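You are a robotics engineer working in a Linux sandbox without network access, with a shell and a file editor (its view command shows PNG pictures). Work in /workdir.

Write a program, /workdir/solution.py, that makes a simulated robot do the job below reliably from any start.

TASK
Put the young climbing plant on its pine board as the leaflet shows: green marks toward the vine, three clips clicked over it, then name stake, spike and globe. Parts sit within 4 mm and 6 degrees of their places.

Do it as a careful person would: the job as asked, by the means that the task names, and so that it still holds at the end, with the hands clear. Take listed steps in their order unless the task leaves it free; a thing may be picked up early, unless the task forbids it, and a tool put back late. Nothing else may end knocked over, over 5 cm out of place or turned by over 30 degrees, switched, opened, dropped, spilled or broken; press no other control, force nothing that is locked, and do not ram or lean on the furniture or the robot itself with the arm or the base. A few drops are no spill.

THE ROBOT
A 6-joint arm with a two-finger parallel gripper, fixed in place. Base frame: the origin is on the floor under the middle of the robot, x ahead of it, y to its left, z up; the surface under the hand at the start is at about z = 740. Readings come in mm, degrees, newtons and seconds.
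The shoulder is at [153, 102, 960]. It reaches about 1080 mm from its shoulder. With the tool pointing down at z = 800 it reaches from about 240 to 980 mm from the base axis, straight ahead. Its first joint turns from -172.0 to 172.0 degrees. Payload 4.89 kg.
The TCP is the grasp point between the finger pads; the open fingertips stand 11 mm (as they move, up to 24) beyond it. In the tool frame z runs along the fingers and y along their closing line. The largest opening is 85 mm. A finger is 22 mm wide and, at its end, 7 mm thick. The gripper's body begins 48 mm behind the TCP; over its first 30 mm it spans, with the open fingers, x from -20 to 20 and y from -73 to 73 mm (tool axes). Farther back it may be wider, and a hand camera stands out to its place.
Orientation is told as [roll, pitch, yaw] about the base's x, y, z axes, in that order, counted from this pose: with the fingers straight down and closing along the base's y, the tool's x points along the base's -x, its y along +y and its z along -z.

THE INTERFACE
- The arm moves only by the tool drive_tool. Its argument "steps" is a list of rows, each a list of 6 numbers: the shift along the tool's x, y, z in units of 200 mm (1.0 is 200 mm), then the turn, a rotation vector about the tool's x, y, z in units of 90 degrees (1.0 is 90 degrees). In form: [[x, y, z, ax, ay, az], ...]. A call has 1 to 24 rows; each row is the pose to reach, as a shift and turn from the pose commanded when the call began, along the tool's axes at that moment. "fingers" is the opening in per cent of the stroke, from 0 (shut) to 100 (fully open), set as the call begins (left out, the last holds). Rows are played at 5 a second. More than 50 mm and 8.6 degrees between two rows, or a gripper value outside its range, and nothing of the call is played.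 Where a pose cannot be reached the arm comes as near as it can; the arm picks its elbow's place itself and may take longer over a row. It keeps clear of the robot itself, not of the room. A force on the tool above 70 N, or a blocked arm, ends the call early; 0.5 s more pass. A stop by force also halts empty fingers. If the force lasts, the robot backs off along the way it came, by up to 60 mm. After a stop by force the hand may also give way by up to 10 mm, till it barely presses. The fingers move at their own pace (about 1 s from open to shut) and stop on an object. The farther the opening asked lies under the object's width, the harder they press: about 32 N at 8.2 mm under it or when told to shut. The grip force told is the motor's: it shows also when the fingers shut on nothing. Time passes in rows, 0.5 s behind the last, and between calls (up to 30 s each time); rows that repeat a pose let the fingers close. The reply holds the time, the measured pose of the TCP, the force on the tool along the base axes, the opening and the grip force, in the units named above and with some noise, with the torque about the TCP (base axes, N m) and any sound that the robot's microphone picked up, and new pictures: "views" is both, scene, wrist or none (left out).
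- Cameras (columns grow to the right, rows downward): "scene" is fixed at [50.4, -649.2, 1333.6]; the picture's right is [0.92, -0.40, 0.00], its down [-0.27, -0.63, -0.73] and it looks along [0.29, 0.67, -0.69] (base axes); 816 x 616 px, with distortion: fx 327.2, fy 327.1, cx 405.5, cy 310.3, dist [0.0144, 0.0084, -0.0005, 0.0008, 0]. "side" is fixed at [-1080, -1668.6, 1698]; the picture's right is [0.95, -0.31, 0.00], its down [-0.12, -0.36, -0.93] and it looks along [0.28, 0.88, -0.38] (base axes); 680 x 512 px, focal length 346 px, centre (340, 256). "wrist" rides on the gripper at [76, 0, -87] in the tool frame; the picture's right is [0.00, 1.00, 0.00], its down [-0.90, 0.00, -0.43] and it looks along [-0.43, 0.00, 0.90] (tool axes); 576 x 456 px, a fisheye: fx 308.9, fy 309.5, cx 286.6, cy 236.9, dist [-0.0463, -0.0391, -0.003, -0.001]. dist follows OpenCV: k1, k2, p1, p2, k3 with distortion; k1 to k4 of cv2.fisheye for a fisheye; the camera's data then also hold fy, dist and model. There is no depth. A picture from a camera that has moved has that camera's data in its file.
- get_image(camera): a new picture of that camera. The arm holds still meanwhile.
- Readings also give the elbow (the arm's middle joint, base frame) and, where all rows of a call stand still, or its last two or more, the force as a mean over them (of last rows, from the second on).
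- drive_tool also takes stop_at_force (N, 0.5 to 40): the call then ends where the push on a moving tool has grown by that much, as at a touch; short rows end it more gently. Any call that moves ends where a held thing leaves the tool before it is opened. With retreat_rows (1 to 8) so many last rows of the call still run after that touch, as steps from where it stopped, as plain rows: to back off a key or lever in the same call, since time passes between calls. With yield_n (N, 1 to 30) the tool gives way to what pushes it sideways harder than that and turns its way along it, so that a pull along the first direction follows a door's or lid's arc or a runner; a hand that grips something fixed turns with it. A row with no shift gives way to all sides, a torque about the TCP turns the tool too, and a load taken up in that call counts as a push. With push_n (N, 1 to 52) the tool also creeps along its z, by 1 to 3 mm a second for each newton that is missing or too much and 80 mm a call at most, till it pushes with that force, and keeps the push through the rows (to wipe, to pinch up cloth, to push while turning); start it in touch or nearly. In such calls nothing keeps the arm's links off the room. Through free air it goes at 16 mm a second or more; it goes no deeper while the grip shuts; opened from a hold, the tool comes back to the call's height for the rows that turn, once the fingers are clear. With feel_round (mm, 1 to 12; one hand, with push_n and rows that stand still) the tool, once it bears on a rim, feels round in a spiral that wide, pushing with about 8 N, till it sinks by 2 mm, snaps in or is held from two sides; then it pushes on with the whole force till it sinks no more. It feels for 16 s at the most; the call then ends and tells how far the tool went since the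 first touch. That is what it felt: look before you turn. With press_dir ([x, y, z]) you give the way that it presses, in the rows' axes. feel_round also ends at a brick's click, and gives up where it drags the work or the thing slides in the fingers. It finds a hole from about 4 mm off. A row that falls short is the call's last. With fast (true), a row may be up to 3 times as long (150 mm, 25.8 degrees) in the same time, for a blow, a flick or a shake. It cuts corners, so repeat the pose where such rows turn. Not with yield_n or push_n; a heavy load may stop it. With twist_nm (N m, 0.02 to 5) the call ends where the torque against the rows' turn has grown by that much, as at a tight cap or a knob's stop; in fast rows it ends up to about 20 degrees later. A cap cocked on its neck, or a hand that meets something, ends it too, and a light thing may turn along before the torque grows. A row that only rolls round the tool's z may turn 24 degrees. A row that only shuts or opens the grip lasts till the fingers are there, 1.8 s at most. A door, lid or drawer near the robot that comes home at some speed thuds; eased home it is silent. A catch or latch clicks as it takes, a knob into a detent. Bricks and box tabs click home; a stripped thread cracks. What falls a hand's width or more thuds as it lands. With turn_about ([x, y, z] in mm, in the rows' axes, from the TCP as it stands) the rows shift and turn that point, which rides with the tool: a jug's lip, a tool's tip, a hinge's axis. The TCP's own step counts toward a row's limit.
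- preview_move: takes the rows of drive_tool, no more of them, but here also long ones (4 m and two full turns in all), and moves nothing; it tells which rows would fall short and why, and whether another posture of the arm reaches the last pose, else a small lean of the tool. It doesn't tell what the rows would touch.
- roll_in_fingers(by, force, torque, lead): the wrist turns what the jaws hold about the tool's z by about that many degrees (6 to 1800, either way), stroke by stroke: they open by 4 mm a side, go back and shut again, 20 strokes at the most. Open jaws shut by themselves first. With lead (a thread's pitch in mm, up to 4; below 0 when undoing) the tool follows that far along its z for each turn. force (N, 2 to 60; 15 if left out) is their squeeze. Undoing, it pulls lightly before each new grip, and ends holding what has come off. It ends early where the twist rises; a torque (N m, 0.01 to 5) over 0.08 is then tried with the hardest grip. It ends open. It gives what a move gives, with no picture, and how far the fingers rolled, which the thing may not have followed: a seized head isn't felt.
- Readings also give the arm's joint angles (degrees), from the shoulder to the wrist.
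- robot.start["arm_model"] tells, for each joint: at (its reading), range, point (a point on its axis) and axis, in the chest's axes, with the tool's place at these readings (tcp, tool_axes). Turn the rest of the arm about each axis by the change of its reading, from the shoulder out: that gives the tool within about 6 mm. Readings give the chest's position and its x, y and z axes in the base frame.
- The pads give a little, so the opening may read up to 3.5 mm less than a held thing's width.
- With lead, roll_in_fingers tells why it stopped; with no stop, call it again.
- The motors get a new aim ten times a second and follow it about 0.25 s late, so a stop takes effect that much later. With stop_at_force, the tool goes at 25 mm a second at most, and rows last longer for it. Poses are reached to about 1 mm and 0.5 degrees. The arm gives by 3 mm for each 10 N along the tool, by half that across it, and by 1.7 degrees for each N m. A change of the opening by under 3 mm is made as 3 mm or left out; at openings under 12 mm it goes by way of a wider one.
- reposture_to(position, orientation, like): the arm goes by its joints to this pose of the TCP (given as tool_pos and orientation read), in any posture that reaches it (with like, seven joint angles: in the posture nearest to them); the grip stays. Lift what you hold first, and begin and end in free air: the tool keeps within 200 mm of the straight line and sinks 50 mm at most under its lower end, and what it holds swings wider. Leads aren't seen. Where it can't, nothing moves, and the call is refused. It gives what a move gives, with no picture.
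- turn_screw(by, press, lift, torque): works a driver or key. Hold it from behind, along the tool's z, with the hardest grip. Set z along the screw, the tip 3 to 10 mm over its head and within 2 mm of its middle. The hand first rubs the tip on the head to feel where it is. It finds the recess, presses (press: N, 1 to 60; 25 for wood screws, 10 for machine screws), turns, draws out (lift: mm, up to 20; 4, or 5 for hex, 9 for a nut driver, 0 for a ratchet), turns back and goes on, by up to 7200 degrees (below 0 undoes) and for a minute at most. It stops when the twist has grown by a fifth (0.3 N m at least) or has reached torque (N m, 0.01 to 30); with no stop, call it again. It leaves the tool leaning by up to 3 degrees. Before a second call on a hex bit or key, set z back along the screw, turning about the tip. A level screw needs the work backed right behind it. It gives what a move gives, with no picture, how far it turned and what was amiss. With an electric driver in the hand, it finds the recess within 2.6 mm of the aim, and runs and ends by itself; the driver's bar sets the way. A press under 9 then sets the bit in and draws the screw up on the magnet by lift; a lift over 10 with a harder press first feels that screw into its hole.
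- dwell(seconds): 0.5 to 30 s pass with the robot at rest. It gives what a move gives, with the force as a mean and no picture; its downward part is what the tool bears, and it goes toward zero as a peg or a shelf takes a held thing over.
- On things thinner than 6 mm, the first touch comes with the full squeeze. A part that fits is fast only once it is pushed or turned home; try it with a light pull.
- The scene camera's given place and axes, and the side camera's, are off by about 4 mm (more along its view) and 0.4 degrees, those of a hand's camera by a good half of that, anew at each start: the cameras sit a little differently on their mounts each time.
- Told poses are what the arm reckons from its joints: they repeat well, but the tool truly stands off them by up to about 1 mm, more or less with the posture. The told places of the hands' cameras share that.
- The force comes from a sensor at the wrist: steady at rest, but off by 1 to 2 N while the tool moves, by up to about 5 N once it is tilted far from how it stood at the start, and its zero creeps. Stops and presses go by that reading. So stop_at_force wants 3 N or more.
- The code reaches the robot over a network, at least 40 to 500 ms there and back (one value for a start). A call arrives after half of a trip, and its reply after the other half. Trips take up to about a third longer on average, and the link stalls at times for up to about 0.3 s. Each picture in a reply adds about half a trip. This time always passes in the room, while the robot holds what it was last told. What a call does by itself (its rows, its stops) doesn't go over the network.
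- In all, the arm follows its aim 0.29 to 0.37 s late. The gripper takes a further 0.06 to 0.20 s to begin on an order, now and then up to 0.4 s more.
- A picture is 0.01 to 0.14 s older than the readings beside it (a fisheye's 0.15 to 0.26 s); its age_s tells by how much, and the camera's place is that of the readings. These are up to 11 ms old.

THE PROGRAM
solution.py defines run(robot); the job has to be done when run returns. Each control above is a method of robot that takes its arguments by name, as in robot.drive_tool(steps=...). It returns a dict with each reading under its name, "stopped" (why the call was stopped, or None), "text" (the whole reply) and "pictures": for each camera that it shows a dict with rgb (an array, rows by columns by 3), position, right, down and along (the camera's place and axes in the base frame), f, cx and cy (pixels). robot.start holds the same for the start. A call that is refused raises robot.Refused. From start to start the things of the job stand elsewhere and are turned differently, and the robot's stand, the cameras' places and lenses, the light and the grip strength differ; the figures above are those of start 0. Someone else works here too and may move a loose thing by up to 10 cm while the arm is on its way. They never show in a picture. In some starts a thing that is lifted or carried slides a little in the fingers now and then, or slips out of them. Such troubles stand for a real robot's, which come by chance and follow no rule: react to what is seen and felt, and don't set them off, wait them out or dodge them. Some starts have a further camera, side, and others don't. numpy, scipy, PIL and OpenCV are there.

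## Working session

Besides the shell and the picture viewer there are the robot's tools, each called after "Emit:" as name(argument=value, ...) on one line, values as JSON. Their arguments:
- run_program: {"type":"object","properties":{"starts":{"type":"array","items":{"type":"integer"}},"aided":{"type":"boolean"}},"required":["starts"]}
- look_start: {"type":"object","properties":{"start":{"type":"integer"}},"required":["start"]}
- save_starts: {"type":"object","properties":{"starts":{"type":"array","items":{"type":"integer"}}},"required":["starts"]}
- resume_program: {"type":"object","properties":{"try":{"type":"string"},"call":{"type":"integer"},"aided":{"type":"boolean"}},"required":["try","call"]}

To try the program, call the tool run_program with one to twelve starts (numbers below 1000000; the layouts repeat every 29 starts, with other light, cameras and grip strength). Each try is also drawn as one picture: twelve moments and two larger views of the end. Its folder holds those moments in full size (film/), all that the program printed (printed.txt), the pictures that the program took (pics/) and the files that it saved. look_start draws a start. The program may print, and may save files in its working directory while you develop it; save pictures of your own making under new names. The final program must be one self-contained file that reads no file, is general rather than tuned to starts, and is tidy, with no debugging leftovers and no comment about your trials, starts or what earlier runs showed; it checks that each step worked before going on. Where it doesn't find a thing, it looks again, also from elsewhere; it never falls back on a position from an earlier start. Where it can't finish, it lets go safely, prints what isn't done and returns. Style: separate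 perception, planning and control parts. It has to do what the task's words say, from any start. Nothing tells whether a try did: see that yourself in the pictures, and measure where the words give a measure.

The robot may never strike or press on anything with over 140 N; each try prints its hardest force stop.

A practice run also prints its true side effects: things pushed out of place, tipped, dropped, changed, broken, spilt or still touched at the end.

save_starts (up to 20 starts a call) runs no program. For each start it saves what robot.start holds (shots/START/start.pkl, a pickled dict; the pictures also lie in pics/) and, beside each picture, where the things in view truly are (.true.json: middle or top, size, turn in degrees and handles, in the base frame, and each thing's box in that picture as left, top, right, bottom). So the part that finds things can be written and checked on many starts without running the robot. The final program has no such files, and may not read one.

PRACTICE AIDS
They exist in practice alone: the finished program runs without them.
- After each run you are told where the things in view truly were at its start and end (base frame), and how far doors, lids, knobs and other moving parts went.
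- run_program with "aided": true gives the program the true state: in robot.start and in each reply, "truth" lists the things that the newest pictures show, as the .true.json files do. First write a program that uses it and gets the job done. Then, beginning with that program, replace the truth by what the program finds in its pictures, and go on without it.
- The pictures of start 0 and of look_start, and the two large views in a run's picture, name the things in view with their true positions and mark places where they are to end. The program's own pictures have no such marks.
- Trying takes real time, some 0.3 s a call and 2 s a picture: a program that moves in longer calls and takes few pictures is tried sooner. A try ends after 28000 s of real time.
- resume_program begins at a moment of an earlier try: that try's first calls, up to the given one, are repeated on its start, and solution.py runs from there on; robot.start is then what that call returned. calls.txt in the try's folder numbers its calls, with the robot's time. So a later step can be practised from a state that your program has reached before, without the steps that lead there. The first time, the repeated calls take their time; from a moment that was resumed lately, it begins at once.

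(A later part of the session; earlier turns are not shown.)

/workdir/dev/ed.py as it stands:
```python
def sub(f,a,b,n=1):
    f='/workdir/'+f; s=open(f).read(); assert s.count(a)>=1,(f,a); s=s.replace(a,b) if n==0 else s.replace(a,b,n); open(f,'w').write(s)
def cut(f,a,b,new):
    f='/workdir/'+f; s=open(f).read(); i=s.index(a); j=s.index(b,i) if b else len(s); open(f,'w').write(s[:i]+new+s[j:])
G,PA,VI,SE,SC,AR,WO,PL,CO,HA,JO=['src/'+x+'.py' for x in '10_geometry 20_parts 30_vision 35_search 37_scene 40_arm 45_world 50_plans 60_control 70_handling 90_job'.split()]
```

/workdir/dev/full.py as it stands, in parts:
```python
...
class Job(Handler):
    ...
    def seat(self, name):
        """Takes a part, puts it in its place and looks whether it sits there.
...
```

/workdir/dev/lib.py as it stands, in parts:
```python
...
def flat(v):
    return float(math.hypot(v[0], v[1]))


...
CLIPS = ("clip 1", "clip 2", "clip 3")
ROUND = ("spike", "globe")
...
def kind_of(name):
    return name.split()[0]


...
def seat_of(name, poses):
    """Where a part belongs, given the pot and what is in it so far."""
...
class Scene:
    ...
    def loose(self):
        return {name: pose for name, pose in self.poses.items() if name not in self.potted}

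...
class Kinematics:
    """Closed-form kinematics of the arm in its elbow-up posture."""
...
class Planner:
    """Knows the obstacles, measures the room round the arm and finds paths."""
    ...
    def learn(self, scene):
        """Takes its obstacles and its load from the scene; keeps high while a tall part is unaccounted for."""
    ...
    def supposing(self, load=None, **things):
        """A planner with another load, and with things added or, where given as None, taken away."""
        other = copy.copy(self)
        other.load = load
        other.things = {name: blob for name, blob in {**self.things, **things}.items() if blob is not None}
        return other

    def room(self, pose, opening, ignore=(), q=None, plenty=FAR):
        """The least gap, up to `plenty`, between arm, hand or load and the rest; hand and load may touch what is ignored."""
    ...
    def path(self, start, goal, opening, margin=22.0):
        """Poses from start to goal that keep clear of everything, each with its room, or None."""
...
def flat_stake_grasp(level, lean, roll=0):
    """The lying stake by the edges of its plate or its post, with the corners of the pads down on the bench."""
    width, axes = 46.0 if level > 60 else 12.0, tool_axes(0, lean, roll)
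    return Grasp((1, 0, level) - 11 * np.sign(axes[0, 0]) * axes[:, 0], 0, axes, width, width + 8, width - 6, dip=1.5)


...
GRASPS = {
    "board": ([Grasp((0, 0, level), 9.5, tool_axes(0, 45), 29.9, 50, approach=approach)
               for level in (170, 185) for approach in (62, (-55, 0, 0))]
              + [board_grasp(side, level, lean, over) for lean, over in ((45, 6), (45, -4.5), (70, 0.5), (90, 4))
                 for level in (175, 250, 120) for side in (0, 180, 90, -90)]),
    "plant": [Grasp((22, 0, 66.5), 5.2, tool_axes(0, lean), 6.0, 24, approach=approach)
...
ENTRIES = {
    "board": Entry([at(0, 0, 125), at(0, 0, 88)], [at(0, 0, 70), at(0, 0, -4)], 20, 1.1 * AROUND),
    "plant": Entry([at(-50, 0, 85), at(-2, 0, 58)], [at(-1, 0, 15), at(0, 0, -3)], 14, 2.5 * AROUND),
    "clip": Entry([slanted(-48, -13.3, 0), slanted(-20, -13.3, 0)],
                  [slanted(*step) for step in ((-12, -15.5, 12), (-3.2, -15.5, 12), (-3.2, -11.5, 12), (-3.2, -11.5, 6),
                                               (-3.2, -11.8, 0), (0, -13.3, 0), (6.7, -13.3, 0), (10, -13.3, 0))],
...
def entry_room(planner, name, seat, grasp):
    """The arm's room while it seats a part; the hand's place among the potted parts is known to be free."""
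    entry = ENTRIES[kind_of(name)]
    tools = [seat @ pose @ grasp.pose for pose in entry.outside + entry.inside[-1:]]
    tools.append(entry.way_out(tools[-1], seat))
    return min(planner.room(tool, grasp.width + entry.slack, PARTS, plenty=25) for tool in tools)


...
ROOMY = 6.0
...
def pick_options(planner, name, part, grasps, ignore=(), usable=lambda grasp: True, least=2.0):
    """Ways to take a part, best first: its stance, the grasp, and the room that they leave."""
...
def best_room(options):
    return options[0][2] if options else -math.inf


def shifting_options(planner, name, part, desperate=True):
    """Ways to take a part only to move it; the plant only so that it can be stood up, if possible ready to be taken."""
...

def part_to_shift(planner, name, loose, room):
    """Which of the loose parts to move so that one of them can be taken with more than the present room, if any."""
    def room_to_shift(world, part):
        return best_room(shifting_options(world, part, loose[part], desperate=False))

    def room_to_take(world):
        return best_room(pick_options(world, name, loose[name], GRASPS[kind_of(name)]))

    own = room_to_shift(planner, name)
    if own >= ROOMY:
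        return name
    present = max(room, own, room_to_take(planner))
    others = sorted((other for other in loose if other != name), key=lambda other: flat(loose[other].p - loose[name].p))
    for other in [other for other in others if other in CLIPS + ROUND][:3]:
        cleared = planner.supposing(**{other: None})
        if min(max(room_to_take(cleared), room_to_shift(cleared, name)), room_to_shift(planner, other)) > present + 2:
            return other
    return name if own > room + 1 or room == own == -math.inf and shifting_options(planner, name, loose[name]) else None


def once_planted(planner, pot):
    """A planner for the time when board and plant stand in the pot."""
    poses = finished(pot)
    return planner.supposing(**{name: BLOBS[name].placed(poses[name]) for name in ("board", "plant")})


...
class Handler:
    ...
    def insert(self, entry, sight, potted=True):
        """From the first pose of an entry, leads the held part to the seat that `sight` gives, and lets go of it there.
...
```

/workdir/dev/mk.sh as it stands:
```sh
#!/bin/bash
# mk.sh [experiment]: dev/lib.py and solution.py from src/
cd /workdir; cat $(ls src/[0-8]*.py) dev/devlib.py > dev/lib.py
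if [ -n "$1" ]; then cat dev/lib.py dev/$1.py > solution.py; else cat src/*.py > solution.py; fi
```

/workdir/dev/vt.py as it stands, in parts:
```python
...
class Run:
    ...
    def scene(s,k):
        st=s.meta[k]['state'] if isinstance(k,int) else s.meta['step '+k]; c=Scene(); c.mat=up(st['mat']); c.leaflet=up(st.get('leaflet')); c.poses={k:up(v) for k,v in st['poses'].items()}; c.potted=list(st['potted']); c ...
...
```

```bash
cd /workdir; cat > /tmp/e.py <<'E'
from ed import *
cut(PL,'def part_to_shift','def once_planted','''def part_to_shift(planner, name, loose, room):
    """Which of the loose parts to move so that one of them can be taken with more than the present room, if any.

    A standing stake is the last to be moved, as it can only be laid flat.
    """
    def room_to_shift(world, part):
        return best_room(shifting_options(world, part, loose[part], desperate=False))

    def room_to_get(world):
        to_take = best_room(pick_options(world, name, loose[name], GRASPS[kind_of(name)]))
        return to_take if spared else max(to_take, room_to_shift(world, name))

    own, spared = room_to_shift(planner, name), name == "stake" and loose[name].tilt < 30
    if own >= ROOMY and not spared:
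        return name
    present = max(room, room_to_get(planner))
    others = sorted((other for other in loose if other != name), key=lambda other: flat(loose[other].p - loose[name].p))
    for other in [other for other in others if other in CLIPS + ROUND][:3]:
        if min(room_to_get(planner.supposing(**{other: None})), room_to_shift(planner, other)) > present + 2:
            return other
    return name if own > room + 1 or room == own == -math.inf and shifting_options(planner, name, loose[name]) else None


''')
E
cd dev; PYTHONPATH=. python3 /tmp/e.py; cd ..; bash dev/mk.sh; cat > v/t55.py <<'E'
import sys; sys.path.insert(0,'/workdir/dev')
from vt import *
K=Kinematics({'chest position':[0,0,960],'arm_model':{'point':[[0,0,0]]}}); P=Planner(K)
for d in sorted(glob.glob('/workdir/runs/08[3]_start*')+glob.glob('/workdir/runs/078_start*')):
    R=Run(d.split('/')[-1])
    try: c=R.scene('stake')
    except KeyError: continue
    K.hub=R.meta['step stake']['hub']; P.learn(c); seat=seat_of('stake',c.poses); out=[]
    for lean in (90,85,80,75):
        g=flat_stake_grasp(72,lean); e=ENTRIES['stake']
        out.append((round(max(-99,entry_room(P,'stake',seat,g))),round(max(-99,min(P.supposing(stake=None).room(seat@p@g.pose,53) for p in e.outside+e.inside)))))
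    o=pick_options(P,'stake',c.poses['stake'],GRASPS['stake'])
    print(d[-3:],out,round(max(-99,best_room(o))),part_to_shift(P,'stake',c.loose,best_room(o)) if best_room(o)<ROOMY else '')
E
python3 v/t55.py
```

```text
112 [(-99, -99), (-99, -99), (-99, -1), (25, 2)] 44 
114 [(-99, -99), (-99, -99), (-99, -1), (25, 2)] 45 
115 [(-99, -99), (-99, -99), (-99, -99), (25, 2)] 46 
116 [(-99, -99), (-99, -99), (-99, -1), (25, 2)] 46 
117 [(-99, -99), (-99, -99), (-99, -99), (25, 2)] 46 
118 [(-99, -99), (-99, -99), (25, -1), (25, 2)] 47 
120 [(-99, -99), (-99, -99), (-99, -99), (25, 2)] 45 
121 [(-99, -99), (-99, -99), (-99, -99), (25, 2)] 45 
122 [(-99, -99), (-99, -99), (-99, -1), (25, 2)] 48 
123 [(-99, -99), (-99, -99), (-99, -1), (25, 2)] 46 
124 [(-99, -99), (-99, -99), (-99, -99), (-99, 2)] 46 
125 [(-99, -99), (-99, -99), (22, -1), (25, 2)] 45 
126 [(-99, -99), (-99, -99), (-99, -99), (25, 2)] 46 
127 [(-99, -99), (-99, -99), (-99, -99), (25, 2)] 23 
128 [(-99, -99), (-99, -99), (-99, -99), (25, 2)] 13 
129 [(-99, -99), (-99, -99), (25, -1), (25, 2)] 6 spike
130 [(-99, -99), (-99, -99), (-99, -99), (25, 2)] 46 
131 [(-99, -99), (-99, -99), (-99, -99), (25, 2)] 46 
132 [(-99, -99), (-99, -99), (-99, -99), (25, 2)] 46 
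133 [(-99, -99), (-99, -99), (-99, -99), (25, -3)] 46 
134 [(-99, -99), (-99, -99), (25, -1), (25, 2)] 45 
135 [(-99, -99), (-99, -99), (-99, -1), (25, 2)] 45 
```

```bash
cd /workdir && bash dev/mk.sh && wc -l solution.py && awk '{ if (length($0) > 126) print FILENAME": "FNR }' solution.py | head; ls runs | tail -5
```

```text
2801 solution.py
083_start132
083_start133
083_start134
083_start135
084_start131
```

```bash
cd /workdir && cat src/90_job.py
```

```text
# ======================================================================================
# The job
# ======================================================================================

class Job(Handler):
    """The steps of the leaflet, each checked before the next."""

    def __init__(self, robot):
        super().__init__(robot)
        self.done, self.trouble = [], None

    def find_bench(self):
        """Rises above everything and finds the mat and the parts."""
        arm, scene, views = self.arm, self.scene, []
        arm.line(Pose((*arm.aim.p[:2], max(1200, arm.aim.p[2])), arm.aim.R), 30, fingers=100)
        first = float(np.clip(bearing(arm.aim.p), -35, 55))
        for yaw in [first] + sorted((-40, 10, 60), key=lambda yaw: abs(yaw - first))[1:]:
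            if self.travel(Pose(500 * heading(yaw) + 1260 * Z, tool_axes(yaw))):
                views.append(self.look())
                mat, score = find_mat(views)
                if score > 0.7:
                    break
        if not views or score < 0.35:
            raise Trouble("could not find the mat")
        self.lens.cast = colour_cast(views, mat)
        scene.mat = mat
        views = self.survey()
        self.lens.centre_on_pads(views)
        scene.fit_mat(views, 12.0)
        self.lens.cast = colour_cast(views, scene.mat)
        scene.leaflet = find_leaflet(views, scene.mat)
        missing = [name for name in PARTS if not scene.find(name, views)]
        for name in missing:
            if name in UNSEEN_FLOORS:
                self.search(name)
        self.locate("pot")

    def turn_pot(self):
        """Turns the pot by its rim till the arm can reach every step of the job."""
        arm, scene = self.arm, self.scene
        for leeway in (8, 4, 4, 3, 2, 1, 0):
            pot = scene.poses["pot"]
            goal = best_pot_pose(self.world, pot, scene.potted)
            shift, turn = pot.gap_to(goal)
            if shift < 8 and turn < 1.5 or stays_in_reach(self.world, pot, leeway):
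                return
            stroke = rim_stroke(self.world, pot, goal, scene.potted)
            if stroke is None or not self.travel(stroke[0].backed(55), RIM_SPREAD):
                raise Trouble("found no way to turn the pot")
            if scene.track("pot", [self.look("pot")]) and pot.gap_to(scene.poses["pot"])[0] < 4:
                arm.line(stroke[0], 6, stop_at_force=5)
                if 2 < arm.grip(0) < 9:
                    held = arm.pose.inverse() @ pot
                    arm.play(stroke[1:] + stroke[-1:])
                    scene.place("pot", arm.pose @ held)
                arm.grip(RIM_SPREAD)
                arm.line(arm.aim.backed(55), 15)
            self.locate("pot")
        raise Trouble("the pot would not turn")

    def clear_round_pot(self):
        """Moves those parts into the open that would be hard to take once board and plant stand in the pot."""
        poses = self.scene.poses
        for name in CLIPS + ROUND:
            for _ in range(3):
                if name not in poses or flat(poses[name].p - poses["pot"].p) > 260:
                    break
                later = once_planted(self.world, poses["pot"])
                room = best_room(pick_options(later, name, poses[name], GRASPS[kind_of(name)]))
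                if room >= ROOMY or not self.make_room(name, room):
                    break

    def sight_seat(self, name, view):
        """The seat of a part, from a fresh fit of what it goes into; the pot can only be fitted from above its soil."""
        scene, parent = self.scene, parent_of(name)
        seen = not overlooks(view.tool, scene.poses["pot"]) or scene.track("pot", [view], 3.0)
        if parent != "pot":
            seen = scene.track(parent, [view], 4.0)
        if not seen:
            raise Moved(f"the {parent} is not where it was")
        return seat_of(name, scene.poses)

    def seat(self, name):
        """Takes a part, puts it in its place and looks whether it sits there.

        A crooked one is set a second time; one that won't go in is put down, to be taken afresh.
        """
        scene, entry = self.scene, ENTRIES[kind_of(name)]
        for again in (False, True):
            if name in scene.potted and self.sits(name):
                return
            if scene.held != name:
                self.take(name)
            if not overlooks(self.tool_for(seat_of(name, scene.poses) @ entry.outside[0]), scene.poses["pot"]):
                self.locate("pot")
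            if not self.travel(self.tool_for(seat_of(name, scene.poses) @ entry.outside[0])):
                raise Trouble(f"found no way to bring the {name} to the pot")
            if not self.insert(entry, functools.partial(self.sight_seat, name)):
                self.back_out()
                self.set_aside()
                raise Trouble(f"the {name} does not go in")
        if not self.sits(name):
            print(f"The {name} may sit crooked.")

    def sits(self, name):
        """Whether a part that has been let go in the pot is within its tolerance, by one view or, in doubt, by more."""
        scene, views = self.scene, []
        for wish in [None] + SIDE_VIEWS:
            if wish is None:
                view = self.look(name)
            else:
                distance, yaw, lean = wish
                view = self.look_at(scene.landmark(name), distance, scene.poses["pot"].yaw + yaw, lean, name)
            if view is None:
                continue
            scene.track("pot", [view], 3.0)
            if parent_of(name) != "pot":
                scene.track(parent_of(name), [view], 4.0)
            if scene.track(name, views + [view]):
                views.append(view)
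                shift, turn = misfit(name, scene.poses)
                if name in CLIPS + ROUND or shift < 3.8 and turn < (3.5 if len(views) == 1 else 5.0):
                    return True
        if not views:
            self.last_known[name] = scene.landmark(name)
            scene.forget(name)
            raise Trouble(f"the {name} is not in its place")
        return False

    def easiest_clip(self, name):
        """Gives the name of the next clip to the loose one that is easiest to take."""
        def ease(other):
            to_take, to_shift = (max((room for *_, room in self.options(other, grasps)), default=0)
                                 for grasps in (GRASPS["clip"], SHIFTING_GRASPS["clip"][:6]))
            return 2 * min(to_take, 10) + min(to_shift, 10)

        loose = [other for other in CLIPS if other in self.scene.poses and other not in self.scene.potted]
        if name in loose:
            self.scene.swap(name, max(loose, key=ease))

    def click(self, name):
        """Squeezes a seated clip and the board together till the clip snaps home."""
        scene, pinch = self.scene, PINCHES[name]
        for checked in (False, True, True):
            if not any(self.travel(standoff, pinch.spread) for standoff in pinch_standoffs(self.world, name, scene.poses)):
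                raise Trouble(f"found no way to squeeze {name}")
            view = self.look()
            self.sight_seat(name, view)
            if (scene.track(name, [view], 3.0) or checked) and self.squeeze(pinch_pose(name, scene.poses), pinch):
                return scene.place(name, seat_of(name, scene.poses))
            self.sits(name)
        raise Trouble(f"{name} did not click")

    def squeeze(self, tool, pinch):
        """Goes in from the standoff, squeezes harder step by step and comes out again. Whether a snap was heard."""
        arm = self.arm
        standoff, heard = arm.aim, len(arm.sounds)
        arm.settle(tool.backed(30))
        arm.line(tool, 5, stop_at_force=5)
        for depth in (3.5, 7, 10.5, 14) if arm.pose.gap_to(tool)[0] < 3 else ():
            if not arm.has_heard("snap", heard):
                arm.grip(pinch.width - depth)
        arm.grip(pinch.spread)
        arm.line(standoff, 12)
        return arm.has_heard("snap", heard)

    def fit_clip(self, name):
        if name not in self.scene.potted:
            if self.scene.held != name:
                self.easiest_clip(name)
            self.seat(name)
        self.click(name)

    def attempt(self, label, step, *names):
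        """Runs a step; after trouble, gets clear and runs it again."""
        for _ in range(5):
            try:
                self.recover()
                step(*names)
                self.done.append(label)
                return
            except Trouble as trouble:
                print(f"{label}: {trouble}")
                self.trouble = trouble
        raise self.trouble

    def recover(self):
        """Gets clear after trouble, if there was any, and brings the scene up to date."""
        scene, trouble, self.trouble = self.scene, self.trouble, None
        if trouble is None:
            return
        if isinstance(trouble, Dropped):
            return self.get_clear_of_dropped()
        self.back_out()
        if "pot" in scene.poses and (isinstance(trouble, Moved) or not scene.held):
            self.locate("pot")
            to_do = [name for name in PARTS[1:] if name not in self.done]
            if "pot" in self.done and assembly_room(self.known_world, scene.poses["pot"], to_do) < 0:
                if scene.held:
                    self.set_aside()
                self.turn_pot()

    def get_clear_of_dropped(self):
        """Draws the hand away from a part that has left the fingers, and notes where to look for that."""
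        arm, scene, name = self.arm, self.scene, self.scene.held
        last = arm.pose @ scene.hold
        seat = seat_of(name, scene.poses) if parent_of(name) in scene.poses else None
        seated = seat is not None and flat(last.p - seat.p) < 6
        scene.released(seat if seated else None, seated)
        middle = last(SHAPES[kind_of(name)].centre)
        over_pot = flat(middle - scene.poses["pot"].p) < POT_RADIUS
        self.last_known[name] = np.append(middle[:2], MAT_TOP + 30 + SOIL * over_pot)
        if name in ("board", "plant") and not seated:
            self.withdraw()
            if name == "plant":
                self.shed_plant()
        else:
            arm.grip(GRASPS[kind_of(name)][0].width + ENTRIES[kind_of(name)].slack)
            self.back_out()

    def work(self):
        self.attempt("look", self.find_bench)
        self.attempt("pot", self.turn_pot)
        self.attempt("clearing", self.clear_round_pot)
        for name in PARTS[1:]:
            self.attempt(name, self.fit_clip if name in CLIPS else self.seat, name)

    def let_go(self):
        """Lowers the held part where it is till it bears, and opens the fingers."""
        arm = self.arm
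        arm.line(Pose((*arm.aim.p[:2], MAT_TOP), arm.aim.R), 5, stop_at_force=4)
        arm.release(arm.opening + 14)
        self.scene.released(arm.pose @ self.scene.hold)
        self.back_out()

    def stand_clear(self):
        """Puts down whatever is still held, and takes the hand up and away."""
        first = self.get_clear_of_dropped if isinstance(self.trouble, Dropped) else self.back_out
        self.trouble = None
        for step, holding in ((first, False), (self.set_aside, True), (self.let_go, True), (self.rise, False)):
            try:
                if self.scene.held or not holding:
                    step()
            except Dropped:
                self.scene.released(None)
            except Trouble as trouble:
                print(f"Standing clear: {trouble}")


def run(robot):
    job = Job(robot)
    try:
        job.work()
    except Trouble:
        print("Not done:", ", ".join(name for name in PARTS[1:] if name not in job.done))
    job.stand_clear()
```

```bash
cd /workdir && cat dev/mklog.py | head -60 && python3 dev/mklog.py && wc -l solution.py
```

```text
# mklog.py [run folder, step] [-x experiment]: solution.py with logging, optionally set to resume at a step
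import sys,pickle,base64,glob
A=sys.argv[1:]; extra=''
if '-x' in A: i=A.index('-x'); extra=open(f'/workdir/dev/{A[i+1]}.py').read()+'\n'+'\n'.join(A[i+2:])+'\n'; A=A[:i]
s=''.join(open(f).read() for f in sorted(glob.glob('/workdir/src/*.py')))
open('/workdir/dev/full.py','w').write(s)
s+=open('/workdir/dev/log.py').read()
if A:
    m=pickle.load(open(f'/workdir/runs/{A[0]}/meta.pkl','rb')); k=A[1]
    st=m[int(k)]['state'] if k.isdigit() else m['step '+k]; print('resume at call',st['calls'])
    s+=f'STATE={base64.b64encode(pickle.dumps(st))!r}\n'
open('/workdir/solution.py','w').write(s+extra)
2906 solution.py
```

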